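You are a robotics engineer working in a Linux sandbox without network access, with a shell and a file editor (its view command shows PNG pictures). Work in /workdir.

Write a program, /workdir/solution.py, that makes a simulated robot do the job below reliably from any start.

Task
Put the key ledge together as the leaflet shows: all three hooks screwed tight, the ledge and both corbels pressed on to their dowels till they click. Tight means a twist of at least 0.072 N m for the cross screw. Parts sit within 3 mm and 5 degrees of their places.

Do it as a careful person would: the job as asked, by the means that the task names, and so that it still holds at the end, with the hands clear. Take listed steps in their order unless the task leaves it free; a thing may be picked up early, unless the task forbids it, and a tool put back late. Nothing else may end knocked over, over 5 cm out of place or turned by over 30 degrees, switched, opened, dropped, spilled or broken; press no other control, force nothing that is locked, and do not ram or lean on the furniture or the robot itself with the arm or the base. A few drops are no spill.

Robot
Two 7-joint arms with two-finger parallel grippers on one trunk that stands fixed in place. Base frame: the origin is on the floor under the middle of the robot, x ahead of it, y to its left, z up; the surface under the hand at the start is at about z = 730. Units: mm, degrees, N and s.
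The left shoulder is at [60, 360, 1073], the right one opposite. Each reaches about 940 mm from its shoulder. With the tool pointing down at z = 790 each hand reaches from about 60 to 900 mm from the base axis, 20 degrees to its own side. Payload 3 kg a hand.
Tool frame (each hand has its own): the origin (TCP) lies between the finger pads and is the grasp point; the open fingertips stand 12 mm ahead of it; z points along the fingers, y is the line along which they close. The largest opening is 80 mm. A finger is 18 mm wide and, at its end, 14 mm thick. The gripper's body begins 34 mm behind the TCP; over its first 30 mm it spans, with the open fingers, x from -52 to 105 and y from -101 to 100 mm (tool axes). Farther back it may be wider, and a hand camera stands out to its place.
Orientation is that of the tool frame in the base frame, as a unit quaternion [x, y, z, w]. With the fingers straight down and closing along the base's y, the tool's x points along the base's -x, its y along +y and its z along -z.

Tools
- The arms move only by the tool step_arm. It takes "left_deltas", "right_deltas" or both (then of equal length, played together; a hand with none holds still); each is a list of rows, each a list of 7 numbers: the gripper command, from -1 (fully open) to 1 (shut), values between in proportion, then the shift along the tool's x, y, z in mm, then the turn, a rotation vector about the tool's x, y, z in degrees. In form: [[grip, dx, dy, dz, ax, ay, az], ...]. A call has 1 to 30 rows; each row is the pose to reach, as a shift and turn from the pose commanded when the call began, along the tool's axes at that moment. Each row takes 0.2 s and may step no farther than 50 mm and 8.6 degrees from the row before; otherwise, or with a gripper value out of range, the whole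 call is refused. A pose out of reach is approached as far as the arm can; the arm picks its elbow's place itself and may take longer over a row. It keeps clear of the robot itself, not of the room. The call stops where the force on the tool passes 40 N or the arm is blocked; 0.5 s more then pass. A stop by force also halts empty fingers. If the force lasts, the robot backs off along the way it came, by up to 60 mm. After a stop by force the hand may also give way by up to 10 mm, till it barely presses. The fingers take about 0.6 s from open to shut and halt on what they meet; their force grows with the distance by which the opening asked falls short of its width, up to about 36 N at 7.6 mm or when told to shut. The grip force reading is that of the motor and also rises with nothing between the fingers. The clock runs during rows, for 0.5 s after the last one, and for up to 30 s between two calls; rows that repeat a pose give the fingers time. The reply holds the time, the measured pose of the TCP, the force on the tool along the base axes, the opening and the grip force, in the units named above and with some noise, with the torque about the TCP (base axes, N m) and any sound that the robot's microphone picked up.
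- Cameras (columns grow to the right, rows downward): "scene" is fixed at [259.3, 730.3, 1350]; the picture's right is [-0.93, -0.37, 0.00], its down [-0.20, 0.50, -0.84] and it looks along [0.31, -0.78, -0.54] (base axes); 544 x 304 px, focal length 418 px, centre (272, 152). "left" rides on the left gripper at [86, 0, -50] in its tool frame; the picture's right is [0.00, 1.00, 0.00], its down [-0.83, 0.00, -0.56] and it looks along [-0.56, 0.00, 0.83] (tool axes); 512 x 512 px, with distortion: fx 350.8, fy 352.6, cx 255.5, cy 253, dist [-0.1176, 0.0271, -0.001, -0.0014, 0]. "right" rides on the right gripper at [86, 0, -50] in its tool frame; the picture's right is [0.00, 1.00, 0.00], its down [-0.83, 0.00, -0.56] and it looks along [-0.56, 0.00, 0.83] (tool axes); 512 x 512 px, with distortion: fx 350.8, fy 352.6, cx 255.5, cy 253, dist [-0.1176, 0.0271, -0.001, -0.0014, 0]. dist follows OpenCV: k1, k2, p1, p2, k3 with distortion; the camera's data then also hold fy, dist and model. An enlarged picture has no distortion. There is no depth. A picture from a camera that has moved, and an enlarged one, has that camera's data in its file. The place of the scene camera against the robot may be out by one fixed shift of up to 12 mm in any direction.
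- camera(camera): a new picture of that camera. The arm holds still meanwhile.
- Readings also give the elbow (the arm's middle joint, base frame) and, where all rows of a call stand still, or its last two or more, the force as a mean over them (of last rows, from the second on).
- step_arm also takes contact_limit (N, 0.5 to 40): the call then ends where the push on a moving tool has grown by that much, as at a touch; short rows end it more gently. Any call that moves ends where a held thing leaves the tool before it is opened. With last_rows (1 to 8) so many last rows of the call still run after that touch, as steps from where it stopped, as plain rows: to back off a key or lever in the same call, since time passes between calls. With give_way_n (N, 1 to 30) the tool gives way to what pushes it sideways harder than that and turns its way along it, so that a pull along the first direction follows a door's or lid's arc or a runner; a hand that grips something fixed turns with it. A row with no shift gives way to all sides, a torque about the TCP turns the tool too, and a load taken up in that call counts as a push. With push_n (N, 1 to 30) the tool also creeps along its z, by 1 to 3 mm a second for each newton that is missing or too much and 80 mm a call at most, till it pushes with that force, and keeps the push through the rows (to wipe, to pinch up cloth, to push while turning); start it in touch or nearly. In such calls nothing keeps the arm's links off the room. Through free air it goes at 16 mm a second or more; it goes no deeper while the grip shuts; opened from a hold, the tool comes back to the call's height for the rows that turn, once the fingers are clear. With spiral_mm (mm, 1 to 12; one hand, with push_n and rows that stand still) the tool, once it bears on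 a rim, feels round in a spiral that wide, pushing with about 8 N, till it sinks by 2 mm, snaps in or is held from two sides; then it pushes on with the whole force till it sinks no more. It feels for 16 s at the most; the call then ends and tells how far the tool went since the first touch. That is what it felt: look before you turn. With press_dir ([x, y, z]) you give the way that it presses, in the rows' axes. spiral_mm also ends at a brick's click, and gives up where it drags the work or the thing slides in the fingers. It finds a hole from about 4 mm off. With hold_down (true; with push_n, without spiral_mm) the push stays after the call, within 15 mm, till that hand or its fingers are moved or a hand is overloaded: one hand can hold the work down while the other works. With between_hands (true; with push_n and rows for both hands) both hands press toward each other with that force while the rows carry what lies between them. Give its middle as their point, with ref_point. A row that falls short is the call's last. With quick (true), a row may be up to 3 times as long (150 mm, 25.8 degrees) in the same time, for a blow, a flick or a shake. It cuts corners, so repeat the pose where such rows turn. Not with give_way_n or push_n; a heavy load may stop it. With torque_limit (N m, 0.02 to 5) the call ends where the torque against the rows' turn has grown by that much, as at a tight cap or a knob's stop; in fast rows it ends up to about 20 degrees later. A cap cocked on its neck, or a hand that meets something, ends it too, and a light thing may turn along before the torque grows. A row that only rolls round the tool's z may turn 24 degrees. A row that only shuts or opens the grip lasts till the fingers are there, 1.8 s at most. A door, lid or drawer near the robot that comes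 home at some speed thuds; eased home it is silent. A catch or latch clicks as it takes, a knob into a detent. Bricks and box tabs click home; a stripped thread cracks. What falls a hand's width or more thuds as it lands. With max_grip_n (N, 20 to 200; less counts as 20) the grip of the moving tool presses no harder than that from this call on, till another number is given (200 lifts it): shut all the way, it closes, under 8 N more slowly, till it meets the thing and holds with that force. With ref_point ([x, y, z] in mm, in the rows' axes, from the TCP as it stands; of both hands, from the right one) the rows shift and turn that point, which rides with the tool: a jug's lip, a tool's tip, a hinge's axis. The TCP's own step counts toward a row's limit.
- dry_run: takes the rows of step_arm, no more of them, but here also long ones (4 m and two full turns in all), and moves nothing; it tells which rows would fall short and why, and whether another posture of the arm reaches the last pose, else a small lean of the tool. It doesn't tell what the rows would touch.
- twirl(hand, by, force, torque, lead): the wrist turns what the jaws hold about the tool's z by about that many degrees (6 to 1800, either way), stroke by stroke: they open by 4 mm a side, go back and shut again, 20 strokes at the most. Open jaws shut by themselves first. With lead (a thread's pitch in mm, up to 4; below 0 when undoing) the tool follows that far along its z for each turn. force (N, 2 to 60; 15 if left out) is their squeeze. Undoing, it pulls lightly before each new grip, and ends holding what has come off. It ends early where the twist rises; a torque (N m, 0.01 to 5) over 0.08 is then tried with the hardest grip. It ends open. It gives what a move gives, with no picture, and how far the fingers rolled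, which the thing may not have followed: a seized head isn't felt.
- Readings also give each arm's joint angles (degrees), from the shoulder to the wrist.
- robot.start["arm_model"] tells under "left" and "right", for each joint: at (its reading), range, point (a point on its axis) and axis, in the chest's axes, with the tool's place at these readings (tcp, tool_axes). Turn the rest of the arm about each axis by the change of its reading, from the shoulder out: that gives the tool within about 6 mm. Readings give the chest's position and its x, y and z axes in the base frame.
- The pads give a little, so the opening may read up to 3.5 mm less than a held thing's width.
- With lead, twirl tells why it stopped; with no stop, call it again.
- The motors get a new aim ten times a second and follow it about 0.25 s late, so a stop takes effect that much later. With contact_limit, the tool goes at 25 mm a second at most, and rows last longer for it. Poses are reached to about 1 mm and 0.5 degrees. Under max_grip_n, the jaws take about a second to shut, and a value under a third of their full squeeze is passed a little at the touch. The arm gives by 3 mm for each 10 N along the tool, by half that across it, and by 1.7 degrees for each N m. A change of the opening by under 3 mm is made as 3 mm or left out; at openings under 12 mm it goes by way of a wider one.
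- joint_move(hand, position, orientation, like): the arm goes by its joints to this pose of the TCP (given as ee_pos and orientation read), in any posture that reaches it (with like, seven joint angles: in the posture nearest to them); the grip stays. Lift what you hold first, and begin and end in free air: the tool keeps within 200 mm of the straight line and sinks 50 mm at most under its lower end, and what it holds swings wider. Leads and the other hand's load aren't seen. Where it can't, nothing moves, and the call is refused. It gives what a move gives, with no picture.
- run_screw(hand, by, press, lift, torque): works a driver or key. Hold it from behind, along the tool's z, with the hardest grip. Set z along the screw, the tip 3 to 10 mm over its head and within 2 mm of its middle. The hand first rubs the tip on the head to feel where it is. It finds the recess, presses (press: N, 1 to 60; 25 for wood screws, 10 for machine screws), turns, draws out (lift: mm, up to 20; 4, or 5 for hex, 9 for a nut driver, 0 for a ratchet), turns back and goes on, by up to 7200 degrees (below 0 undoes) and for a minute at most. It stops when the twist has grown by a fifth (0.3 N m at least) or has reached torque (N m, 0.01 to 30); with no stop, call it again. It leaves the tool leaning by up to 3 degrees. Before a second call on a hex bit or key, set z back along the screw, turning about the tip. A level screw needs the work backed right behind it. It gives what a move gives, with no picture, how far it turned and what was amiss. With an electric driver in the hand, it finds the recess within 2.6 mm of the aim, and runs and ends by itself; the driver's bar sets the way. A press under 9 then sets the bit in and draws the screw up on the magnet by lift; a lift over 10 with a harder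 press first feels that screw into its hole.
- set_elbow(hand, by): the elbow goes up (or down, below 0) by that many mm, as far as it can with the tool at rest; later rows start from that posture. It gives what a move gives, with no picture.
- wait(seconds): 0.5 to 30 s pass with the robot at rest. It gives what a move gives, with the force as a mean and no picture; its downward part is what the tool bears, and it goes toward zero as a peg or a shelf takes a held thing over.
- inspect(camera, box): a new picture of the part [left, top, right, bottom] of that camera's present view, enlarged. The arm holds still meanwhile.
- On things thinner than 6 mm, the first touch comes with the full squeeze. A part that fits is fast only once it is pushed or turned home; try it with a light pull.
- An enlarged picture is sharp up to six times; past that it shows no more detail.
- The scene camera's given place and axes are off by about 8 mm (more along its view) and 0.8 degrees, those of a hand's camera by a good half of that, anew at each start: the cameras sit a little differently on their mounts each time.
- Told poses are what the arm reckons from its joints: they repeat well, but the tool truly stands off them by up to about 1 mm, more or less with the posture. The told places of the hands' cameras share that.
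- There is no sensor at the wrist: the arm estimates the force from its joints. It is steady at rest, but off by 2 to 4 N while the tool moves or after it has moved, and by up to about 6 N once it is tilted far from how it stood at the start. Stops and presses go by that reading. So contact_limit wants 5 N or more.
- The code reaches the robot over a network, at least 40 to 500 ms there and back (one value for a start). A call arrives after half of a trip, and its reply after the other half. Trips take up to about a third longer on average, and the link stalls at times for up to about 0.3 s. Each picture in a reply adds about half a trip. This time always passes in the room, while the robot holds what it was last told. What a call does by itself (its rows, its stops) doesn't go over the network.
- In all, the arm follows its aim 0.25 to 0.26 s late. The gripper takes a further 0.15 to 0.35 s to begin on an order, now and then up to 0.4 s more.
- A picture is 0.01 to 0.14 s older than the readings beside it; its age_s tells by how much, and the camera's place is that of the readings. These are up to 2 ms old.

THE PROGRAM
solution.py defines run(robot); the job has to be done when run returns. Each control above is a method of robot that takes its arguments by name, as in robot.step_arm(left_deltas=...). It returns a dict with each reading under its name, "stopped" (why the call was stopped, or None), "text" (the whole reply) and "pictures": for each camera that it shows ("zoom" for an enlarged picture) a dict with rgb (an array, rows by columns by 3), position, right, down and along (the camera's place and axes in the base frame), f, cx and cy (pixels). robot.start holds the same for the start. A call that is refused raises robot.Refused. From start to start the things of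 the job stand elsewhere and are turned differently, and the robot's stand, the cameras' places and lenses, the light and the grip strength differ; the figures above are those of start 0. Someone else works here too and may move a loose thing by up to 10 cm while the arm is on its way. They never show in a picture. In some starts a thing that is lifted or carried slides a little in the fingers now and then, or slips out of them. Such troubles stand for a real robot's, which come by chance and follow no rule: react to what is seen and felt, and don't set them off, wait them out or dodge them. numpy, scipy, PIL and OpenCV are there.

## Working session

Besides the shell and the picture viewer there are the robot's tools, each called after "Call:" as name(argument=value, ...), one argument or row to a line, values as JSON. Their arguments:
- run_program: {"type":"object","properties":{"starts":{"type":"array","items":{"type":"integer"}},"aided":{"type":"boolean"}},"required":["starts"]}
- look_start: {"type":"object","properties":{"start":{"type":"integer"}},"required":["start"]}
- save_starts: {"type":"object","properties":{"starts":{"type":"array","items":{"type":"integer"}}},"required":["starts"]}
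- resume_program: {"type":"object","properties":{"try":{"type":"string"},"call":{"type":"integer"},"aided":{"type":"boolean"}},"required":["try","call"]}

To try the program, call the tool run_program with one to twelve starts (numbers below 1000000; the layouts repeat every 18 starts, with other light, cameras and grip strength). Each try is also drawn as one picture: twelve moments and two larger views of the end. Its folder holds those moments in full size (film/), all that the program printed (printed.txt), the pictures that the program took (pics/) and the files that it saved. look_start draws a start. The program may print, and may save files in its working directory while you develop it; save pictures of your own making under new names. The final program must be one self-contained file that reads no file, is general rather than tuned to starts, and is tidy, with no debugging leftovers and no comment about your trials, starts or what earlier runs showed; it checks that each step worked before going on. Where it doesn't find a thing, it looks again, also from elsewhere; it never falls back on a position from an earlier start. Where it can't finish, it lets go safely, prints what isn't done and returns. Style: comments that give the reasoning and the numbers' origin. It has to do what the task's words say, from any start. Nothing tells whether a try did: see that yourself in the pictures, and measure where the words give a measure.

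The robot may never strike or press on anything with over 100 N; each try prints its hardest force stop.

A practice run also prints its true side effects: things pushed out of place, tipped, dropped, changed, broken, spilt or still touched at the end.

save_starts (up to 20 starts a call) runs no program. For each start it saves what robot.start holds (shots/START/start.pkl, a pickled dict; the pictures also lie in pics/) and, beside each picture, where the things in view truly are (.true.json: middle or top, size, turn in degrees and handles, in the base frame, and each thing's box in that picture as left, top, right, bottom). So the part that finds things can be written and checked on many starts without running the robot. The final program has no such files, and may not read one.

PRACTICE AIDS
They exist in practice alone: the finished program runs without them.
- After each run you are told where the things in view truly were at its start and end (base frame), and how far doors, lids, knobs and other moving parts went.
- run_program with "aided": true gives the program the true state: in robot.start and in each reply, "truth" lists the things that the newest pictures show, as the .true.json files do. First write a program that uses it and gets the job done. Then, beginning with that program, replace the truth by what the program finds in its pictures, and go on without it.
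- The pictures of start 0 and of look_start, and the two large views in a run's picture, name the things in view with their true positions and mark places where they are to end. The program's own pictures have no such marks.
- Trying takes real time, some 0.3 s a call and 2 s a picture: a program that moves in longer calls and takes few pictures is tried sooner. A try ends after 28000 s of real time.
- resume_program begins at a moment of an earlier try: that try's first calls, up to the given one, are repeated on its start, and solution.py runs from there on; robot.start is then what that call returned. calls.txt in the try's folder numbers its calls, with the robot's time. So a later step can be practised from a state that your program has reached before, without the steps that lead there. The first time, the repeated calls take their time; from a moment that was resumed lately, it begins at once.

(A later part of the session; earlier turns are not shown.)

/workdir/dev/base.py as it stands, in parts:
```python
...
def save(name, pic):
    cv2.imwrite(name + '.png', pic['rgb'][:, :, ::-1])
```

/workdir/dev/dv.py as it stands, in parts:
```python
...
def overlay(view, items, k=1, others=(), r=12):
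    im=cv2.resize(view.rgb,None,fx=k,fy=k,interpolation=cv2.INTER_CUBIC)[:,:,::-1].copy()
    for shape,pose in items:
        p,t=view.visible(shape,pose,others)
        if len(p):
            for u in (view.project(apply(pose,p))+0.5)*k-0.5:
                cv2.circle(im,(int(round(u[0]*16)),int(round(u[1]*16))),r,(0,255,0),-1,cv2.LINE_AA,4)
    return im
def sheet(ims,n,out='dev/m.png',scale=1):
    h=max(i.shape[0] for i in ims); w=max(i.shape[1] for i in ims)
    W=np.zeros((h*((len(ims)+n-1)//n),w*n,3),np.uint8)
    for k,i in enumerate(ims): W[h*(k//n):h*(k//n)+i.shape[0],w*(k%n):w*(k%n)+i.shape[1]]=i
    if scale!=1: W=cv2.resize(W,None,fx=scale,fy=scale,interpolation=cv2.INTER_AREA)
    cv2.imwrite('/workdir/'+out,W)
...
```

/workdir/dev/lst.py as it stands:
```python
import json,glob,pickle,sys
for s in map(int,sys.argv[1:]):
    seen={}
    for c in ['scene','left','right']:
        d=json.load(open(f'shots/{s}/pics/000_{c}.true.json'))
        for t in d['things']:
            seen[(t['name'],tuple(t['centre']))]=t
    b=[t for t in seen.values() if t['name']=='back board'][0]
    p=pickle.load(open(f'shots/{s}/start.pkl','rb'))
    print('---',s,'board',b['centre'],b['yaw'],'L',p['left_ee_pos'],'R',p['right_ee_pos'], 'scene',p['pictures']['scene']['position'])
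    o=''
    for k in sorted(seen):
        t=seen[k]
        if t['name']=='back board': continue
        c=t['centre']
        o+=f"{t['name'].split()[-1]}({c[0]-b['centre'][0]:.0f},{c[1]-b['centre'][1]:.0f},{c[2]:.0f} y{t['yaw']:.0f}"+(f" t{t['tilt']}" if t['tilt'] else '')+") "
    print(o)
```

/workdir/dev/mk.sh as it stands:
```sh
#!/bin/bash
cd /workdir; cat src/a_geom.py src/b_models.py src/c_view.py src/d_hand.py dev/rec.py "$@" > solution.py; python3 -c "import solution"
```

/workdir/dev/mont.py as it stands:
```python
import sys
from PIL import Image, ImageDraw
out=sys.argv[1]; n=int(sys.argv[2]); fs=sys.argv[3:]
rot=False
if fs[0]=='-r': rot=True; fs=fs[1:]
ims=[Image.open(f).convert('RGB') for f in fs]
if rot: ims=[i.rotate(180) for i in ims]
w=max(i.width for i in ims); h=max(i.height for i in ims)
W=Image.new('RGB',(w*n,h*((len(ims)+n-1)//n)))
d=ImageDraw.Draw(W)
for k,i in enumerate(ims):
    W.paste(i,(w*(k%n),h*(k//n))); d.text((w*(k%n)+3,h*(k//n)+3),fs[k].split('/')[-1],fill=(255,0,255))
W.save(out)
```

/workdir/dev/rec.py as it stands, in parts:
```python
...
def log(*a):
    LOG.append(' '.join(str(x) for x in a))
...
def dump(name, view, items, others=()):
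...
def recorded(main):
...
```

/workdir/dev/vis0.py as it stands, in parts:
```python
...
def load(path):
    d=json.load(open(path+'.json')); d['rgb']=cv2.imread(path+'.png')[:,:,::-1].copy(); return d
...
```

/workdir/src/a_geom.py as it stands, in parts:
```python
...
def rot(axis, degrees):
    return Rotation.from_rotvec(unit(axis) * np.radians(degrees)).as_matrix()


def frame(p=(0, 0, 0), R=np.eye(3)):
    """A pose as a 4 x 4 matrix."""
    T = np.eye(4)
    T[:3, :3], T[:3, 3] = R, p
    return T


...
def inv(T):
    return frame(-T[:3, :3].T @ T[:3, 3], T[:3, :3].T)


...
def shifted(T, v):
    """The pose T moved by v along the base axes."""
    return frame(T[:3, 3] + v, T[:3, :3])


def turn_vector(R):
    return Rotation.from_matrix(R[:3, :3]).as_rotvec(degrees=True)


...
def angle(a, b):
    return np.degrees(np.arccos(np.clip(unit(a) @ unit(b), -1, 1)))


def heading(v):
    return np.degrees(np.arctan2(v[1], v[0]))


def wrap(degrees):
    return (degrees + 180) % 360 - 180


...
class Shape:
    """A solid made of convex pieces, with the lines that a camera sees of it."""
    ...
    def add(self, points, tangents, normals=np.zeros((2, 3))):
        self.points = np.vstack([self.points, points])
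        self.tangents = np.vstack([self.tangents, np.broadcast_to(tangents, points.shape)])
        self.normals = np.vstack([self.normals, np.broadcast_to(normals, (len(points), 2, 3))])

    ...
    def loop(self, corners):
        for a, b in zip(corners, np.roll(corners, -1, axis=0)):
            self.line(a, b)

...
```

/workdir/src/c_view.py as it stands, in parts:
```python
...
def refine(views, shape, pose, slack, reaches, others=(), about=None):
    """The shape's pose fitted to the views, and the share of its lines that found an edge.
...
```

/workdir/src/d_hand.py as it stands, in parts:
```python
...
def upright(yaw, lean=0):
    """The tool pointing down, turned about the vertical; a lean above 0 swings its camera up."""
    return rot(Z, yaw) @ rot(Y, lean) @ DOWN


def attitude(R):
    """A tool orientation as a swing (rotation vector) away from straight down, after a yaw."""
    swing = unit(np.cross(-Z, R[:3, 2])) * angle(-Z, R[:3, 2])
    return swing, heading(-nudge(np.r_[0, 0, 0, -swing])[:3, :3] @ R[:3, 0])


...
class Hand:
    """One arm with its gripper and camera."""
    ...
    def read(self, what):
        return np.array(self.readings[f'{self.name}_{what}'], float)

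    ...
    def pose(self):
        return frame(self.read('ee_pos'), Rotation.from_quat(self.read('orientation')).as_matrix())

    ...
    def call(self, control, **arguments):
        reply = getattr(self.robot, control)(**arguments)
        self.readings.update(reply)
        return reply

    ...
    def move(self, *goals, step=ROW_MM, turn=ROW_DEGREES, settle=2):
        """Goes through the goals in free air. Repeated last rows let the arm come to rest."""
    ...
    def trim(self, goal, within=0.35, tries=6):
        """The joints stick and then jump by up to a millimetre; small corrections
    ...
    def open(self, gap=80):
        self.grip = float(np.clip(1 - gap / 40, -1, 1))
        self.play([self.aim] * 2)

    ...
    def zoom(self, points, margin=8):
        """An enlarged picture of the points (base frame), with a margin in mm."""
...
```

```bash
cd /workdir; cat > dev/e7.py <<'EOF'
REPLAY=('/workdir/runs/017_start0/tape.pkl',126)
def skip(robot):
    rd=dict(robot.start); L,R=Hand(robot,'left',rd),Hand(robot,'right',rd)
    for n,k,r in robot.old:
        if not isinstance(r,str): rd.update(r); robot.truth=r.get('truth') or robot.truth
    robot.tape+=robot.old
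    for h in (L,R): h.aim=h.pose
    return L,R
def tr(robot,name): return [(t['centre'],t['yaw'],t['tilt']) for t in robot.truth if t['name']==name]
def main(robot):
    L,R=skip(robot); L.grip=1.0
    def st(): return [x for x in tr(robot,'cross screw') if abs(x[0][0]-634)<8],[x for x in tr(robot,'key hook') if abs(x[0][0]-621)<8],tr(robot,'back board')
    p0=[r for n,k,r in robot.old[:122] if n=='step_arm' and not isinstance(r,str)][-1]
    G0=frame(p0['left_ee_pos'],upright(-180)); log(G0[:3,3]); head=np.array([634,61,763.])
    for k,tq in enumerate((0.15,0.15,0.15,0.3,0.5)):
        t1=time.time()
        L.move(shifted(L.aim,12*Z),step=6)
        G=shifted(G0,(0,-0.5,-3)); L.move(shifted(G,6*Z)); L.move(G,step=5); L.trim(G); t0=robot.t
        dump('tip',L.zoom(np.array([head+5*Z,head-10*Z]),8),[])
        r=L.call('run_screw',hand='left',by=7200,press=10,lift=4,torque=tq); L.aim=L.pose; log(tq,L.pose[:3,3],attitude(L.pose),L.read('force'),L.read('torque'),robot.t-t0,time.time()-t1)
        dump('tip',L.zoom(np.array([head+5*Z,head-10*Z]),8),[]); log(st(),len(robot.tape))
run=recorded(main)
EOF
dev/mk.sh dev/e7.py; tail -8 runs/017_start0/calls.txt | cut -c1-200
```

```text
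120 200.2 s inspect
121 201.7 s step_arm
122 201.8 s inspect
123 257.9 s run_screw
124 258.0 s inspect
125 320.7 s run_screw
126 320.8 s inspect
127 323.5 s step_arm
```

Call:
resume_program(
  try="017_start0",
  call=126,
  aided=true,
)

```text
start 0: the program ran to its end; ended at 520 s after 51 calls; force stops 0; side effects: kl driver is still touched; picture: runs/019_start0/film.png
truly, at the start (base frame, mm): key hook middle [478.0, 96.0, 757.0], turned -98.0 degrees; key hook middle [504.0, 221.0, 758.0], turned 64.0 degrees; key hook middle [499.0, 48.0, 758.0], turned 105.0 degrees; cross screw middle [594.0, 254.0, 749.0], turned -179.0 degrees; ledge middle [765.0, -33.0, 772.0], turned -90.0 degrees; cross screw middle [554.0, -62.0, 749.0], turned 174.0 degrees; corbel middle [701.0, 232.0, 765.0], turned -90.0 degrees; corbel middle [743.0, 293.0, 765.0], turned -65.0 degrees; cross screw middle [494.0, -161.0, 749.0], turned -174.0 degrees; cross screwdriver middle [640.0, -323.0, 753.0], turned 0.0 degrees; back board middle [645.0, -33.0, 753.0], turned -90.0 degrees; blue work board middle [640.0, -33.0, 741.0], turned -90.0 degrees; leaflet middle [927.0, -114.0, 863.0], turned -92.0 degrees
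truly, at the end (base frame, mm): key hook middle [477.0, 96.0, 757.0], turned -96.0 degrees; key hook middle [621.0, 58.0, 775.0], turned -90.0 degrees; key hook middle [499.0, 48.0, 758.0], turned 105.0 degrees; cross screw middle [634.0, 61.0, 756.0], turned 73.0 degrees; ledge middle [765.0, -33.0, 772.0], turned -90.0 degrees; cross screw middle [554.0, -62.0, 749.0], turned 174.0 degrees; corbel middle [701.0, 232.0, 765.0], turned -90.0 degrees; corbel middle [743.0, 293.0, 765.0], turned -65.0 degrees; cross screw middle [494.0, -161.0, 749.0], turned -174.0 degrees; cross screwdriver middle [637.0, 55.0, 860.0], turned -157.0 degrees; back board middle [645.0, -34.0, 753.0], turned -90.0 degrees; blue work board middle [640.0, -33.0, 741.0], turned -90.0 degrees; leaflet middle [927.0, -114.0, 863.0], turned -92.0 degrees
```

```bash
cd /workdir; cat runs/019_start0/log.txt; python3 dev/mont.py dev/m.png 5 runs/019_start0/d0*.jpg; python3 -c "
from PIL import Image
i=Image.open('/workdir/dev/m.png'); i.resize((i.width*6//10,i.height*6//10)).save('/workdir/dev/m.png')"
```

```text
[633.1  62.4 952. ]
  [137 run_screw t=397.8] turned: 0.0 | stopped: the bit has found no recess
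0.15 [642.   65.1 944.4] (array([-4.05, -0.67,  0.  ]), np.float64(-89.4323182227848)) [-0.3 -1.4 -0.3] [ 0.13 -0.06 -0.04] 63.0 124.49812412261963
([([634.0, 61.0, 756.0], 73.0, 0)], [([621.0, 60.0, 774.0], -90.0, 0)], [([645.0, -34.0, 753.0], -90.0, 0)]) 138
  [149 run_screw t=437.5] turned: 57.0 | stopped: the bit has left its recess
0.15 [637.1  63.  943.4] (array([-2.82,  2.76,  0.  ]), np.float64(-140.22966977228913)) [ 0.  -1.2  0.3] [ 0.08  0.05 -0.1 ] 26.100000000000023 65.01317811012268
([([634.0, 61.0, 756.0], 73.0, 0)], [([621.0, 60.0, 774.0], -90.0, 0)], [([645.0, -34.0, 753.0], -90.0, 0)]) 150
  [156 run_screw t=461.2] turned: 42.0 | stopped: the bit has left its recess
0.15 [641.2  59.  943.1] (array([-3.97, -1.73,  0.  ]), np.float64(-68.87527598649864)) [-0.4 -0.8  0.6] [-0.08 -0.02  0.02] 17.30000000000001 32.19842171669006
([([634.0, 61.0, 756.0], 73.0, 0)], [([621.0, 61.0, 774.0], -90.0, 0)], [([645.0, -34.0, 753.0], -90.0, 0)]) 157
  [167 run_screw t=493.4] turned: 53.0 | stopped: the bit has left its recess
0.3 [641.4  58.1 944.1] (array([-4.29, -1.42,  0.  ]), np.float64(-71.9956963548523)) [-1.3 -1.5  1.7] [ 0.11 -0.09 -0.04] 19.19999999999999 36.652814626693726
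([([634.0, 61.0, 756.0], 73.0, 0)], [([621.0, 61.0, 774.0], -90.0, 0)], [([645.0, -34.0, 753.0], -90.0, 0)]) 168
  [176 run_screw t=519.9] turned: 36.0 | stopped: the bit has left its recess
0.5 [646.   58.4 945.5] (array([-3.94, -3.29,  0.  ]), np.float64(-41.51491825848054)) [-1.4 -2.6  0.5] [ 0.06  0.04 -0.06] 15.899999999999977 31.56765651702881
([([634.0, 61.0, 756.0], 73.0, 0)], [([621.0, 58.0, 775.0], -90.0, 10)], [([645.0, -34.0, 753.0], -90.0, 0)]) 177
```

View /workdir/dev/m.png

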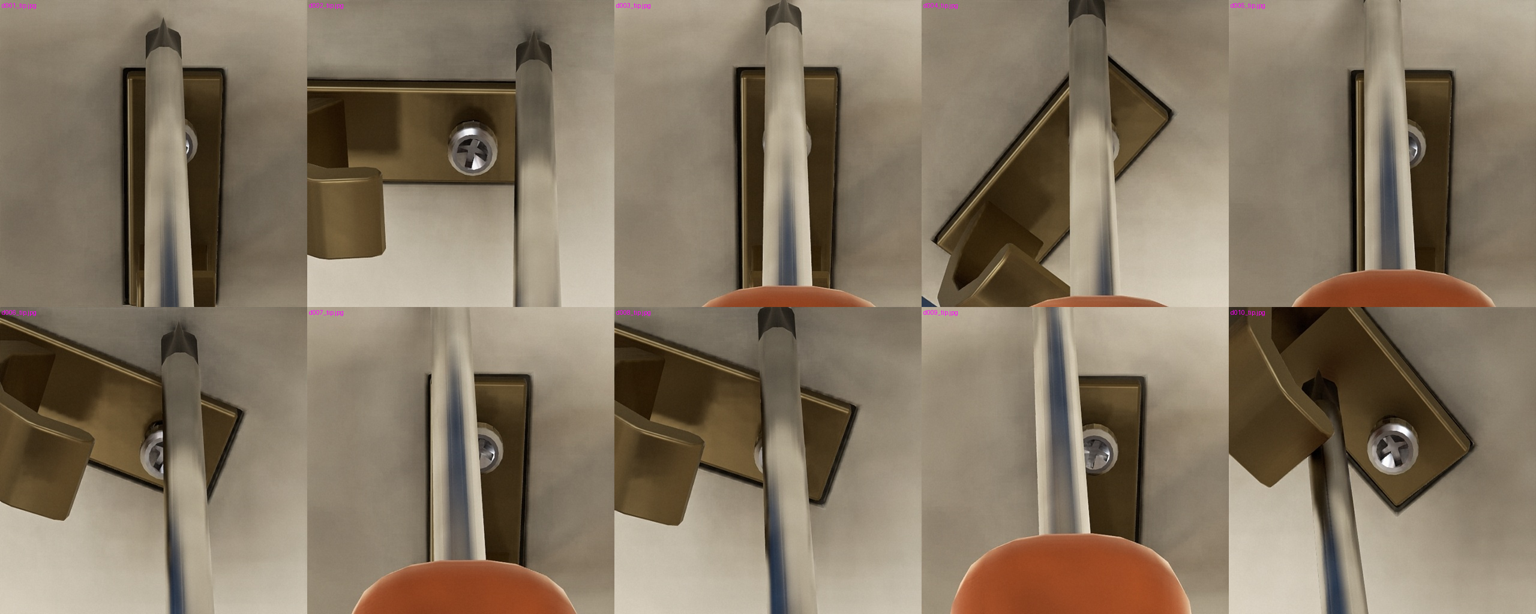

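```bash
cd /workdir; python3 dev/mont.py dev/m.png 3 -r shots/{6,8,13,14,17,9}/pics/000_left.png; python3 dev/lst.py $(seq 0 17) | sed 's/board([^)]*)//; s/screwdriver([^)]*)//; s/ledge([^)]*)//' | cut -c1-330
```

```text
--- 0 board [645.0, -33.0, 753.0] -90.0 L [454.7, 251.5, 1078.8] R [593.2, -237.6, 1014.3] scene [ 259.3  730.3 1350. ]
 corbel(56,265,765 y-90) corbel(98,326,765 y-65) screw(-151,-128,749 y-174) screw(-91,-29,749 y174) screw(-51,287,749 y-179)  hook(-167,129,757 y-98 t20) hook(-146,81,758 y105) hook(-141,254,758 y64) leaflet(282,-81,863 y-92)  
--- 1 board [695.0, 67.0, 753.0] -90.0 L [461.0, 345.2, 1017.6] R [661.7, -137.7, 1064.5] scene [ 307.   718.8 1453.7]
 corbel(-14,326,765 y36) corbel(85,323,765 y-23) screw(-168,231,741 y-136) screw(-146,-168,749 y-8) screw(-97,18,749 y-13)  hook(-162,-58,758 y111) hook(-146,162,758 y-75) hook(-85,313,758 y-38) leaflet(270,-20,863 y-89)  
--- 2 board [645.0, 17.0, 753.0] -90.0 L [491.3, 282.2, 1075.1] R [558.7, -163.4, 1038.4] scene [  92.4  960.6 1607.3]
 corbel(-28,351,763 y-139 t14) corbel(56,265,765 y-90) screw(-151,-193,749 y9) screw(-150,190,749 y96) screw(-117,58,749 y-141)  hook(-170,46,756 y-41 t18) hook(-96,300,758 y172) hook(47,345,758 y-158 t21)  
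--- 3 board [695.0, 67.0, 753.0] -90.0 L [409.6, 350.7, 1058.1] R [610.8, -34.4, 1067.1] scene [ 418.2  123.  1714.1]
 corbel(-125,305,765 y18) corbel(-44,327,765 y-76) screw(-169,42,741 y18) screw(-140,54,749 y-105) screw(-94,24,749 y81)  hook(-177,-12,755 y80 t12) hook(-166,129,758 y-82 t22) hook(-120,185,758 y-86)  
--- 4 board [645.0, 17.0, 753.0] -90.0 L [528.8, 349.4, 1038.2] R [540.2, -156.4, 1058.5] scene [ 348.6   68.8 1723.9]
 corbel(-149,220,765 y-67) corbel(6,319,765 y68) screw(-153,-165,749 y-127) screw(-148,-62,749 y-51) screw(-120,-75,749 y-90)  hook(-120,125,758 y-93) hook(-106,4,758 y-107) hook(-87,329,758 y32)  
--- 5 board [645.0, -83.0, 753.0] -90.0 L [500.7, 175.5, 1001.5] R [588.2, -162.0, 1059.5] scene [ 282.8  642.6 1392.6]
 corbel(20,316,765 y86) corbel(105,345,765 y-8 t16) screw(-155,-92,749 y-53) screw(-113,31,749 y36) screw(-94,310,749 y128)  hook(-167,29,758 y60) hook(-120,125,758 y-93) hook(12,365,750 y-53) leaflet(279,15,863 y-91)  
--- 6 board [645.0, -133.0, 753.0] -90.0 L [647.1, 239.0, 1033.9] R [446.5, -289.3, 1034.9] scene [ 252.5   82.4 1729.5]
 corbel(-27,288,765 y-104) corbel(60,369,740 y-64 t90) screw(-135,-174,749 y-97) screw(-122,16,749 y70)  hook(-164,-67,758 y108) hook(-164,80,758 y98) hook(124,278,758 y129)  
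--- 7 board [645.0, -133.0, 753.0] -90.0 L [509.7, 267.1, 989.0] R [464.4, -231.4, 981.5] scene [ 353.   -17.8 1720.6]
 corbel(110,337,765 y128) corbel(140,275,765 y79) screw(-169,-152,741 y-123) screw(-155,-12,749 y60) screw(-125,10,749 y89)  hook(-130,242,758 y163) hook(-86,308,758 y-124) hook(39,371,750 y47)  
--- 8 board [645.0, -33.0, 753.0] -90.0 L [450.4, 264.7, 991.5] R [512.0, -157.5, 1026.6] scene [ 227.2   13.  1662.1]
 corbel(49,317,765 y108) corbel(191,246,740 y142 t90) screw(-168,-141,741 y116) screw(-147,8,749 y-54) screw(-95,31,749 y36)  hook(-157,57,758 y146) hook(-138,127,758 y54) hook(-91,-44,758 y171)  
--- 9 board [745.0, -83.0, 753.0] -90.0 L [527.0, 349.1, 1071.2] R [608.9, -163.6, 1009.4] scene [ 557.2  725.8 1375.6]
 corbel(-15,368,757 y128) corbel(105,301,765 y177) screw(-131,-187,749 y113) screw(-127,92,749 y-37) screw(-102,12,749 y-40)  hook(-142,50,758 y-88) hook(-139,299,758 y131) hook(-41,311,758 y-70)  
--- 10 board [645.0, -133.0, 753.0] -90.0 L [497.7, 242.9, 1063.6] R [615.5, -279.7, 1076.4] scene [ 237.5   16.2 1672.8]
 corbel(-93,320,765 y36) corbel(131,264,765 y-36) screw(-167,96,741 y-50) screw(-163,128,741 y18)  hook(-145,178,758 y-30) hook(-143,251,758 y70) hook(-120,125,758 y-93) leaflet(281,57,863 y-87)  
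--- 11 board [695.0, -83.0, 753.0] -90.0 L [578.3, 324.5, 1060.4] R [541.0, -184.5, 986.1] scene [ 455.4   45.4 1753.2]
 corbel(-58,331,765 y-165) corbel(11,356,762 y-43 t12) screw(-158,-48,749 y-75) screw(-152,14,749 y-17) screw(-133,153,749 y61)  hook(-167,-104,758 y92) hook(-144,-179,758 y-168) hook(-142,244,758 y107)  
--- 12 board [645.0, -133.0, 753.0] -90.0 L [550.7, 232.8, 1084.0] R [582.4, -244.6, 1055.7] scene [ 340.2  -79.7 1708.9]
 corbel(-63,307,765 y-32) corbel(26,324,765 y-62) screw(-164,111,741 y128) screw(-121,29,749 y137) screw(-120,60,749 y-73)  hook(-148,151,758 y86) hook(-132,239,758 y-165) hook(125,295,758 y5) leaflet(274,20,863 y-87)  
--- 13 board [645.0, -33.0, 753.0] -90.0 L [538.4, 290.3, 1030.7] R [658.8, -221.2, 1072.7] scene [ 239.9   14.9 1684.9]
 corbel(-39,339,765 y169) corbel(62,376,740 y-15 t90)  hook(-129,249,758 y-99) hook(-120,65,758 y-88) hook(-120,125,758 y-93) leaflet(278,-18,863 y-93)  
--- 14 board [695.0, 17.0, 753.0] -90.0 L [537.0, 343.8, 1006.5] R [575.4, -173.7, 1048.1] scene [ 385.   738.6 1390.1]
 corbel(5,329,765 y113) corbel(83,334,765 y-48) screw(-170,-190,741 y-100) screw(-135,168,749 y75) screw(-94,25,749 y-73)  hook(-204,176,738 y-15 t93) hook(-164,27,758 y-79 t22) hook(-92,299,758 y-50)  
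--- 15 board [695.0, 17.0, 753.0] -90.0 L [569.8, 376.5, 1006.2] R [557.7, -101.8, 994.8] scene [ 435.   801.6 1348.7]
 corbel(-171,258,763 y127 t13) corbel(-71,325,765 y77) screw(-142,148,749 y43) screw(-127,86,749 y-49) screw(-95,31,749 y-111)  hook(-176,-135,755 y119 t12) hook(-165,5,758 y104) hook(98,348,757 y-145 t18)  
--- 16 board [645.0, -83.0, 753.0] -90.0 L [620.9, 217.6, 1001.6] R [566.4, -245.6, 1029.8] scene [  57.3  602.9 1347.6]
 corbel(-118,319,765 y-47) corbel(56,305,765 y-74) screw(-165,-97,741 y-178) screw(-145,-162,749 y-170) screw(-121,26,749 y-138)  hook(-171,-37,756 y143 t17) hook(-155,-201,758 y124) hook(103,372,750 y-73) leaflet(290,-85,863 y-90)  
--- 17 board [695.0, 17.0, 753.0] -90.0 L [429.2, 342.2, 1062.4] R [616.9, -128.8, 1059.0] scene [ 469.8  321.9 1714. ]
 corbel(-156,266,765 y142) corbel(-9,311,765 y-89) screw(-159,-182,749 y-1) screw(-157,-81,749 y-11) screw(-83,-18,749 y-43)  hook(-201,106,738 y176 t93) hook(-101,52,758 y87) hook(125,258,758 y-23)  
```

View /workdir/dev/m.png

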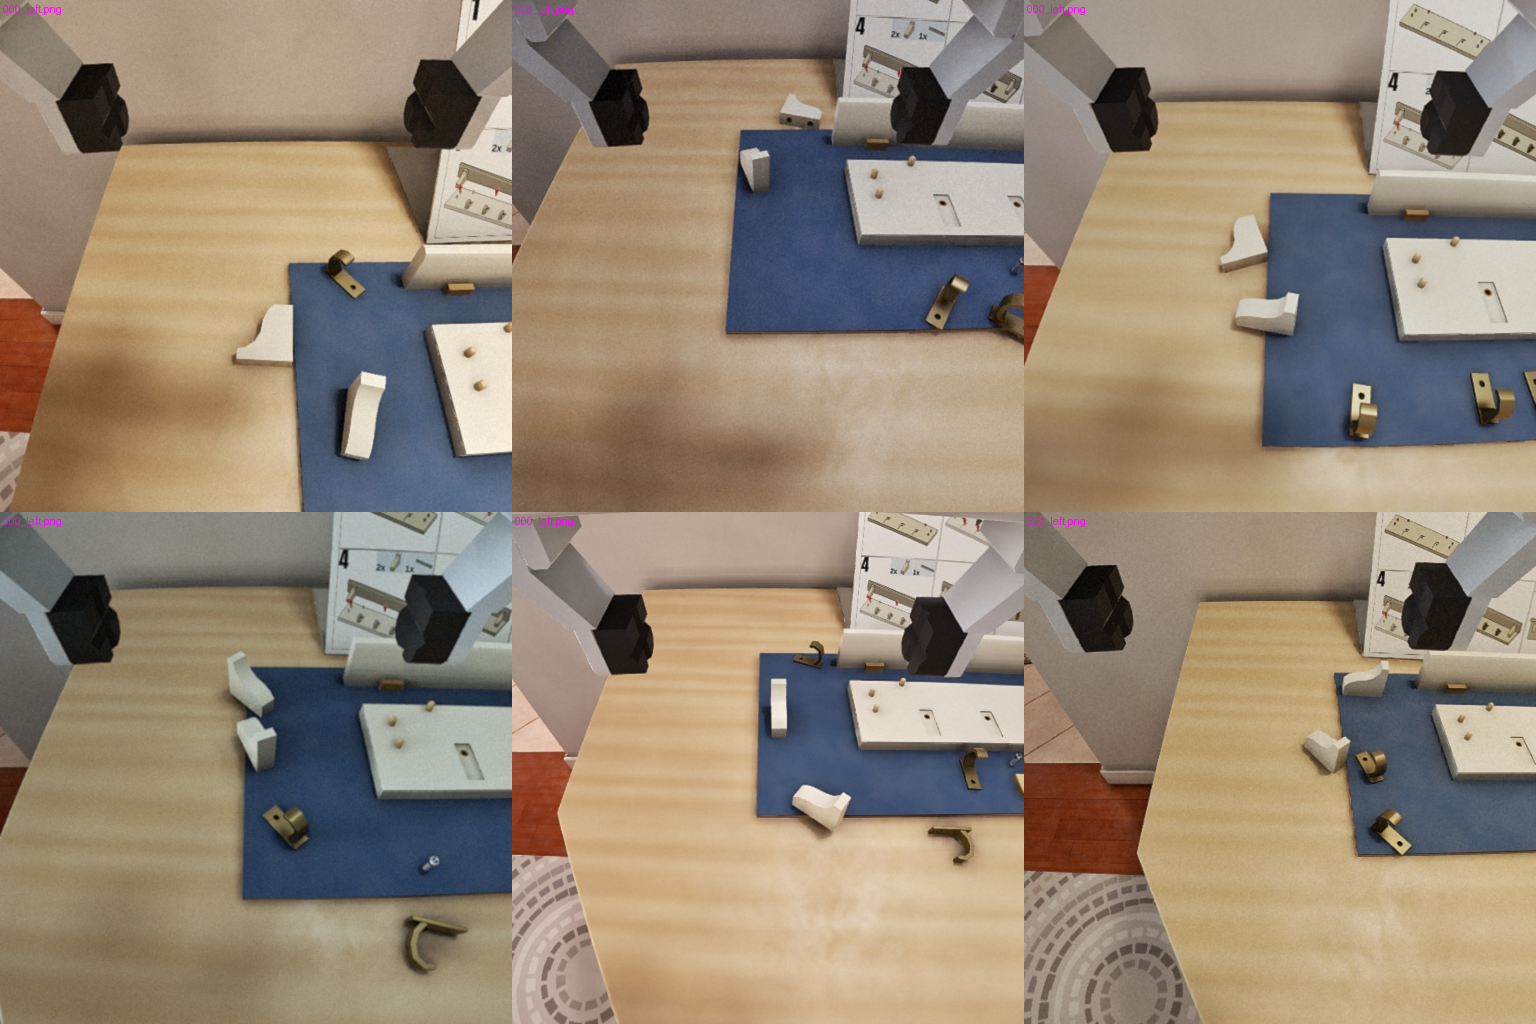

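```bash
cd /workdir; cat > dev/k1.py <<'EOF'
exec(open('dev/dv.py').read())
rows=[]
for f in glob.glob('runs/*/tape.pkl'):
    s,t=pickle.load(open(f,'rb'))
    for n,k,r in t:
        if isinstance(r,str): continue
        for h,side in (('left',1),('right',-1)):
            if h+'_joint angles' in r and h+'_ee_pos' in r:
                rows.append((side,frame(r[h+'_ee_pos'],Rotation.from_quat(r[h+'_orientation']).as_matrix()),r[h+'_joint angles'],r[h+'_elbow']))
print(s['arm_model']['left']); print(s['arm_model']['right']['range'])
seen=set()
for side,T,q,e in rows:
    key=(side,)+tuple((T[:3,3]/60).round())+tuple((T[:3,:3]*2).round().ravel())
    if key in seen: continue
    seen.add(key)
    z=T[:3,2]; w=T[:3,3]-207*z; out=[]
    for p in (np.array([60,360*side,1073.]),np.array([60,360*side,1373.]),np.array(e)):
        u=p-w; u=T[:3,:3].T@u; out.append(wrap(q[6]-side*heading(u)))
    if angle(z,-Z)>10 or len(seen)%4==0: print(side,T[:3,3].round(),z.round(2),q,np.round(out),e)
EOF
python3 dev/k1.py | head -80
```

```text
{'at': [6.02, -24.79, 8.67, 142.69, 4.08, 61.92, 11.94], 'range': [[-164.0, 164.0], [-99.0, 99.0], [-164.0, 164.0], [6.0, 174.0], [-164.0, 164.0], [-33.0, 179.0], [-209.0, 119.0]], 'point': [[60.0, 360.0, 0.0], [60.0, 360.0, 0.0], [-71.7, 373.9, 286.9], [0.6, 353.8, 321.1], [368.7, 269.7, 212.8], [368.7, 269.7, 212.8], [454.7, 251.5, 105.8]], 'axis': [[0.0, 0.0, -1.0], [0.1049, 0.9945, 0.0], [0.4169, -0.044, -0.9079], [0.2397, 0.9688, 0.0632], [-0.863, 0.1829, 0.4709], [0.2075, 0.9782, 0.0004], [0.0001, -0.0005, 1.0]], 'slides': [False, False, False, False, False, False, False], 'tcp': [454.7, 251.6, 5.8], 'tool_axes': [[-1.0, 0.0006, 0.0001], [0.0006, 1.0, 0.0005], [-0.0001, 0.0005, -1.0]]}
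[[-164.0, 164.0], [-99.0, 99.0], [-164.0, 164.0], [6.0, 174.0], [-164.0, 164.0], [-33.0, 179.0], [-209.0, 119.0]]
1 [644.  47. 971.] [-0.42  0.   -0.91] [15.3, 42.6, 14.6, 69.3, 1.6, 91.4, 27.8] [-1.  4. -0.] [318.2, 268.0, 1251.0]
1 [631.  97. 864.] [-0.  0. -1.] [3.2, 31.8, 22.8, 109.1, -17.8, 42.7, -43.6] [11. 11.  3.] [289.0, 315.1, 1301.0]
1 [651.  63. 854.] [-0.42  0.01 -0.91] [16.6, 49.7, 10.4, 73.9, 2.1, 79.7, 24.2] [-1.  3. -0.] [337.0, 262.1, 1215.0]
1 [606.  62. 823.] [ 0.01  0.   -1.  ] [-5.1, 39.9, 35.3, 109.4, -34.4, 41.3, -129.2] [22. 22.  7.] [317.9, 334.9, 1271.9]
1 [634.  60. 796.] [-0. -0. -1.] [-3.7, 46.7, 33.9, 102.0, -36.6, 42.8, -130.7] [22. 22.  7.] [339.1, 332.0, 1240.0]
-1 [ 643. -113.  972.] [-0.42  0.   -0.91] [14.0, 35.6, 8.4, 79.9, 4.3, 88.0, 20.6] [-3.  1. -1.] [300.1, -288.0, 1283.0]
-1 [ 628. -124.  865.] [ 0. -0. -1.] [31.6, 27.8, -9.3, 113.0, 6.4, 39.5, 88.1] [-4. -4. -1.] [254.1, -256.0, 1315.0]
1 [ 399.  430. 1030.] [ 0.  0. -1.] [-4.1, -33.9, -7.6, 157.4, -5.2, 56.4, -7.6] [4. 4. 1.] [-49.0, 363.1, 1381.0]
-1 [ 643. -212.  972.] [-0.42 -0.   -0.91] [7.3, 30.1, 6.5, 88.4, 2.2, 86.0, 12.9] [-1.  1. -0.] [287.0, -321.9, 1304.8]
-1 [ 628. -223.  864.] [-0.  0. -1.] [23.3, 23.8, -9.7, 120.0, 6.8, 36.8, 78.9] [-5. -4. -1.] [250.9, -293.0, 1329.0]
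-1 [ 624. -423.  889.] [-0.5   0.   -0.86] [-2.5, 33.7, -3.6, 95.4, -0.8, 80.9, -5.6] [ 1. -1.  0.] [304.1, -375.9, 1290.0]
-1 [ 590. -389.  889.] [-0.   -0.5  -0.87] [2.4, 15.9, 1.3, 127.6, -42.9, 47.6, -53.8] [29. 14.  8.] [226.0, -351.1, 1354.0]
-1 [ 590. -541.  874.] [-0.    0.42 -0.91] [-36.9, 24.3, 13.0, 116.6, 21.9, 52.5, -129.9] [-15.  -5.  -4.] [233.8, -466.9, 1328.0]
-1 [ 591. -314.  880.] [-0.   -0.39 -0.92] [29.4, 18.1, -19.6, 127.0, -24.9, 43.2, 113.8] [17.  6.  5.] [224.1, -300.0, 1348.9]
-1 [ 444. -423.  872.] [ 0.5   0.   -0.87] [95.0, 26.7, -89.4, 159.1, 117.8, 23.1, -101.2] [-86. -63. -20.] [130.1, -211.0, 1355.0]
-1 [ 688. -423.  884.] [-0.31 -0.   -0.95] [30.8, 48.6, -47.1, 88.6, 30.9, 76.9, -197.5] [-18. -19.  -5.] [326.0, -271.1, 1240.0]
-1 [ 697. -424.  883.] [-0.34 -0.   -0.94] [27.8, 50.2, -44.9, 83.9, 29.6, 80.2, -202.2] [-17. -17.  -5.] [334.9, -280.9, 1230.1]
-1 [ 734. -507.  853.] [ 0.    0.43 -0.91] [14.9, 56.2, -46.7, 81.8, 62.9, 78.7, -137.3] [-29. -20.  -9.] [360.0, -343.0, 1201.8]
-1 [ 734. -386.  829.] [-0.   -0.5  -0.87] [55.0, 72.1, -65.0, 93.9, 39.7, 53.3, -103.9] [-22. -34.  -7.] [299.9, -148.2, 1136.9]
-1 [541. -80. 889.] [ 0.    0.71 -0.71] [-25.5, 24.8, 50.5, 131.9, 58.9, 26.9, -123.1] [-41. -16. -13.] [249.9, -379.8, 1337.9]
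1 [541.  -1. 969.] [ 0.   -0.71 -0.71] [-4.7, 14.4, 37.5, 126.1, 62.1, 33.2, -110.9] [-42. -17. -12.] [206.1, 321.1, 1363.0]
1 [542. -48. 922.] [ 0.01 -0.7  -0.72] [1.2, 24.9, 37.8, 121.2, 60.9, 23.9, -111.1] [-42. -18. -14.] [251.0, 305.1, 1332.2]
1 [634.  60. 970.] [-0.01 -0.01 -1.  ] [8.2, 24.5, 21.7, 102.2, -10.2, 55.4, -146.2] [7. 7. 2.] [254.0, 300.9, 1329.2]
1 [ 538.  290. 1031.] [-0.  0. -1.] [4.8, -8.2, 3.5, 134.3, 0.6, 54.0, 7.9] [-0. -0. -0.] [95.9, 352.0, 1396.9]
1 [741. 341. 842.] [-0.5   0.   -0.86] [1.0, 65.0, 1.0, 46.8, -0.2, 98.3, 1.7] [0. 0. 0.] [381.0, 352.8, 1132.0]
1 [704. 309. 842.] [-0.    0.5  -0.87] [7.1, 38.4, 4.4, 98.2, -39.2, 56.8, -53.4] [23. 11.  7.] [318.0, 321.0, 1270.0]
1 [709. 372. 880.] [-0.   -0.44 -0.9 ] [-7.4, 33.2, 1.0, 100.9, 31.7, 53.6, 50.7] [-19.  -8.  -6.] [300.1, 390.0, 1292.1]
1 [709. 377. 842.] [-0.   -0.5  -0.87] [-8.6, 38.0, 1.1, 99.2, 36.9, 53.5, 56.9] [-22. -10.  -6.] [316.8, 396.7, 1270.9]
1 [611. 366. 846.] [ 0.41 -0.11 -0.91] [-25.4, 22.6, 24.2, 140.9, 7.8, -5.4, -27.7] [-7.  2. -5.] [247.1, 411.0, 1335.9]
1 [684. 247. 847.] [ 0.11  0.41 -0.91] [50.4, 40.6, -38.3, 108.4, -1.7, 39.5, 95.5] [  1. -10.   0.] [262.2, 196.0, 1271.1]
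1 [625. -57. 829.] [ 0.    0.01 -1.  ] [16.8, 47.4, 24.0, 88.9, -23.9, 48.9, -130.1] [13. 13.  5.] [322.0, 245.9, 1232.0]
1 [646.  58. 946.] [ 0.06 -0.07 -1.  ] [13.9, 25.2, 14.2, 105.2, -5.5, 45.7, -11.3] [3. 4. 1.] [255.9, 291.0, 1325.0]
1 [551.  18. 850.] [-0.  0. -1.] [12.9, 29.1, 22.3, 116.2, -17.3, 38.1, -17.5] [11. 11.  3.] [268.0, 280.1, 1312.0]
1 [632.  60. 830.] [-0.01 -0.   -1.  ] [-1.2, 41.0, 31.4, 103.8, -29.2, 43.7, -108.7] [18. 18.  6.] [321.1, 323.0, 1265.1]
1 [514.  52. 839.] [ 0.  0. -1.] [-2.3, 27.2, 35.2, 126.3, -28.5, 34.3, -111.2] [20. 19.  6.] [266.0, 321.0, 1323.1]
1 [ 537.  344. 1007.] [ 0.  0. -1.] [1.0, -7.3, 1.0, 137.2, 0.1, 50.1, 1.8] [-0. -0. -0.] [101.9, 358.1, 1397.1]
1 [694.  97. 970.] [-0.42  0.   -0.91] [14.8, 50.3, 9.2, 55.2, 2.1, 98.2, 22.0] [-1.  3. -0.] [342.0, 272.0, 1212.0]
1 [523. 192. 845.] [-0.5   0.   -0.87] [10.5, 26.3, 6.8, 116.1, 5.9, 66.5, 13.6] [-4. -1. -1.] [268.0, 311.1, 1320.1]
1 [491. 161. 845.] [-0.    0.5  -0.87] [18.8, 19.4, 13.3, 129.2, -36.6, 55.5, -30.4] [26. 14.  6.] [224.9, 284.0, 1344.1]
1 [492. 220. 880.] [ 0.   -0.44 -0.9 ] [6.0, 4.7, 8.1, 146.3, 49.9, 32.7, 48.4] [-35. -18. -10.] [166.1, 337.1, 1381.1]
1 [491. 225. 845.] [ 0.   -0.5  -0.87] [4.7, 10.8, 8.0, 144.7, 60.6, 32.4, 48.2] [-42. -23. -12.] [198.1, 337.2, 1368.1]
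1 [460. 192. 855.] [-0.  0. -1.] [11.8, 5.9, 10.5, 150.1, -2.8, 24.4, 24.9] [2. 2. 1.] [168.2, 322.1, 1379.0]
1 [622. 333. 867.] [ 0.  0. -1.] [-22.3, 22.4, 24.8, 124.3, -15.7, 36.2, -126.3] [11. 11.  3.] [249.1, 400.0, 1337.1]
1 [662. 246. 858.] [-0.27  0.32 -0.91] [-11.7, 43.1, 32.7, 92.4, -35.8, 76.5, -195.5] [21. 15.  6.] [330.1, 370.0, 1256.2]
1 [548. 380. 880.] [ 0.25 -0.3  -0.92] [-36.9, 9.0, 34.1, 144.7, 45.5, 19.2, -102.1] [-33. -18. -13.] [181.0, 393.0, 1373.9]
1 [544. 385. 859.] [ 0.27 -0.32 -0.91] [-37.9, 12.7, 34.9, 144.5, 53.1, 16.3, -104.8] [-39. -22. -15.] [196.0, 405.9, 1366.0]
1 [599. 265. 868.] [ 0.01  0.17 -0.98] [18.0, 18.8, -6.2, 126.7, -13.4, 36.6, 107.9] [9. 4. 3.] [233.7, 312.9, 1346.1]
1 [560. 276. 849.] [-0.   -0.42 -0.91] [-29.3, 19.6, 34.0, 135.8, 29.7, 29.8, -113.2] [-21.  -7.  -7.] [231.0, 403.1, 1347.9]
1 [592. 184. 846.] [-0.5  -0.   -0.87] [5.5, 36.4, 11.7, 99.1, 1.6, 73.8, 15.9] [-1.  2. -0.] [309.9, 318.9, 1279.0]
1 [675.  32. 830.] [ 0. -0. -1.] [20.1, 43.8, 9.4, 91.0, -9.1, 45.9, 33.2] [5. 5. 2.] [315.9, 251.9, 1245.0]
```

```bash
cd /workdir; cat > dev/k2.py <<'EOF'
exec(open('dev/dv.py').read())
def startviews(s):
    st=pickle.load(open(f'shots/{s}/start.pkl','rb'))
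    class R: start=st
    return [Hand(R,n,dict(st)).lens for n in ('left','right')]
def truth(s):
    seen={}
    for c in ['scene','left','right']:
        for t in json.load(open(f'shots/{s}/pics/000_{c}.true.json'))['things']: seen[(t['name'],tuple(t['centre']))]=t
    return list(seen.values())
def make(s):
    sh=Shape(5); a=np.radians(s[1]); f=np.array([s[0],0,s[3]]); u=np.array([np.sin(a),0,np.cos(a)])*297; w=s[2]*Y
    sh.loop(np.array([f-w,f+w,f+w+u,f-w+u])); return sh
if __name__=='__main__':
    ims=[]
    for s in (0,5,10,12,13,16):
        t=[t for t in truth(s) if t['name']=='leaflet'][0]; P=frame(t['centre'][:2]+[730],rot(Z,t['yaw']+90))
        v=startviews(s)[1 if s in (0,16,13) else 0]; ims.append(overlay(v,[(make([-96.5,27,210,0]),P)],1,r=20)[::-1,::-1])
    sheet(ims,3)
EOF
python3 dev/k2.py
```

```text
(no output)
```

View /workdir/dev/m.png

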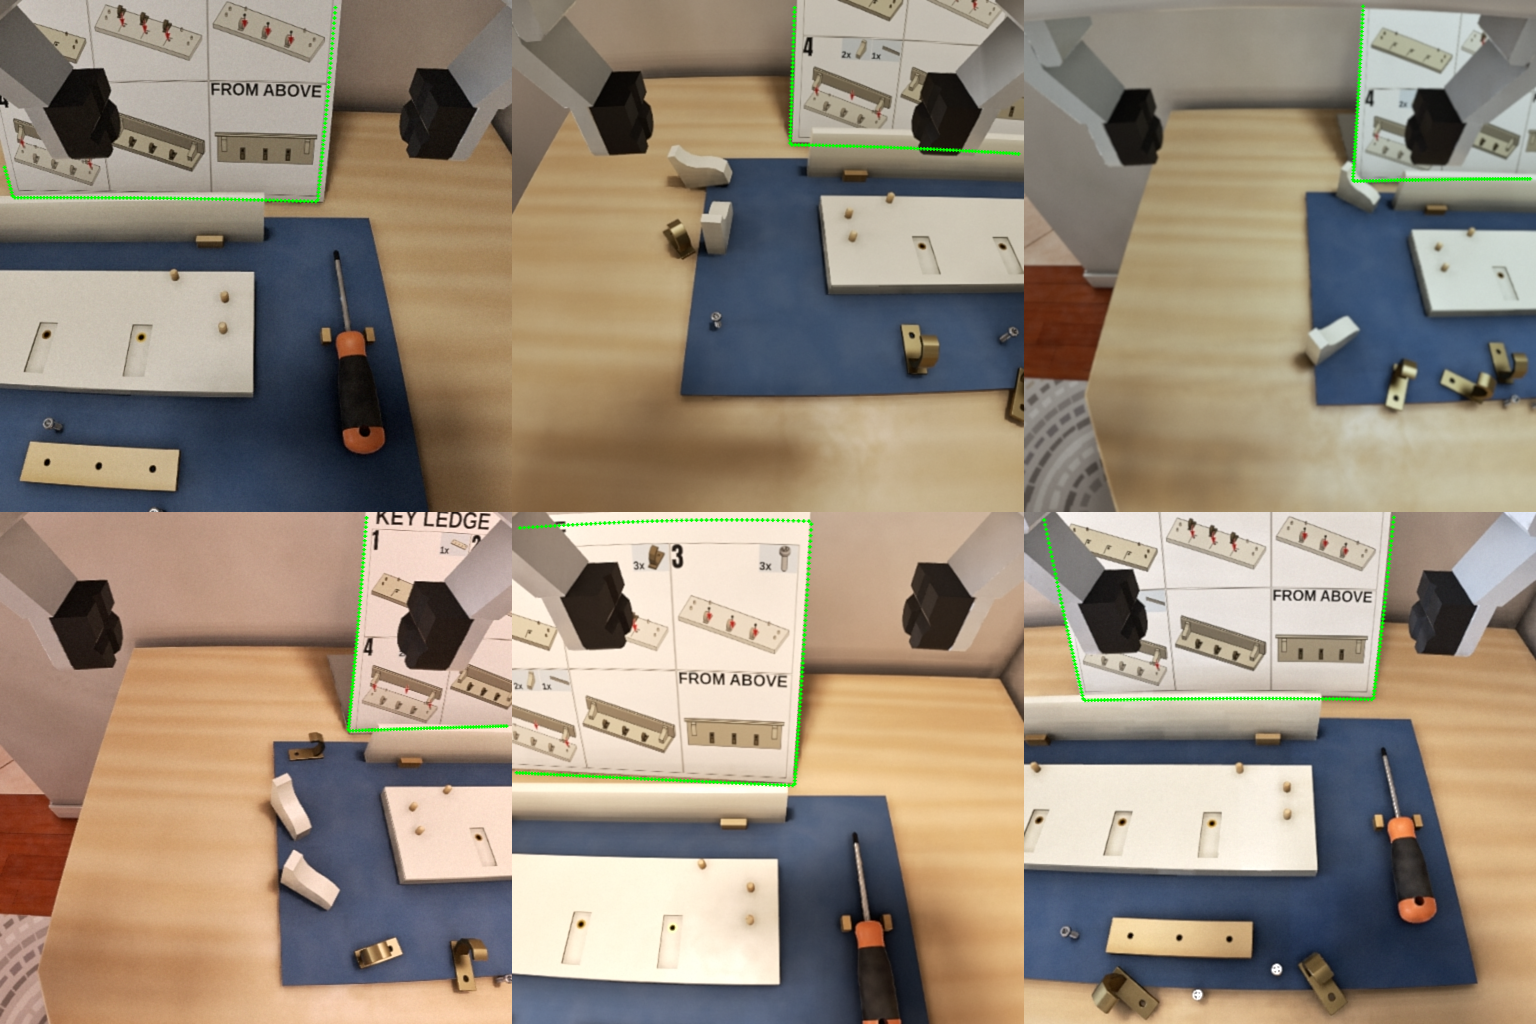

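```bash
cd /workdir; cat > dev/k3.py <<'EOF'
__name__='x'
exec(open('dev/k2.py').read())
def make(s):
    sh=Shape(5); f=np.array([s[0],0,s[3]]); u=np.array([s[1],0,265]); w=s[2]*Y
    sh.loop(np.array([f-w,f+w,w+u,u-w])); return sh
ims=[]
for s in (0,5,12,13,16):
    t=[t for t in truth(s) if t['name']=='leaflet'][0]; P=frame(t['centre'][:2]+[730],rot(Z,t['yaw']+90))
    vs=startviews(s); print(t['size'])
    for top in (40,55,70,85,96):
        p,sh=refine(vs,make([-96,top,210,0]),P,[3,3,2,.3,.3,.5],[6,4,3,2,1.5]); print(s,top,round(sh,2),p[:3,3]-P[:3,3],turn_vector(inv(P)@p))
    v=vs[1 if s in (0,16,13) else 0]; ims.append(overlay(v,[(make([-96,top,210,0]),P) for top in (40,70,96)],1,r=10)[::-1,::-1])
sheet(ims[2:],3)
EOF
python3 dev/k3.py
```

```text
[420.0, 193.0, 265.0]Traceback (most recent call last):
  File "/workdir/dev/k3.py", line 11, in <module>
    p,sh=refine(vs,make([-96,top,210,0]),P,[3,3,2,.3,.3,.5],[6,4,3,2,1.5]); print(s,top,round(sh,2),p[:3,3]-P[:3,3],turn_vector(inv(P)@p))
         ~~~~~~^^^^^^^^^^^^^^^^^^^^^^^^^^^^^^^^^^^^^^^^^^^^^^^^^^^^^^^^^^^
  File "/workdir/src/c_view.py", line 139, in refine
    about = frame(apply(pose, shape.corners.mean(axis=0)))
                              ^^^^^^^^^^^^^
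  File "/workdir/src/a_geom.py", line 190, in corners
    return np.vstack(self.pieces)
           ~~~~~~~~~^^^^^^^^^^^^^
    return _nx.concatenate(arrs, 0, dtype=dtype, casting=casting)
           ~~~~~~~~~~~~~~~^^^^^^^^^^^^^^^^^^^^^^^^^^^^^^^^^^^^^^^
ValueError: need at least one array to concatenate
```

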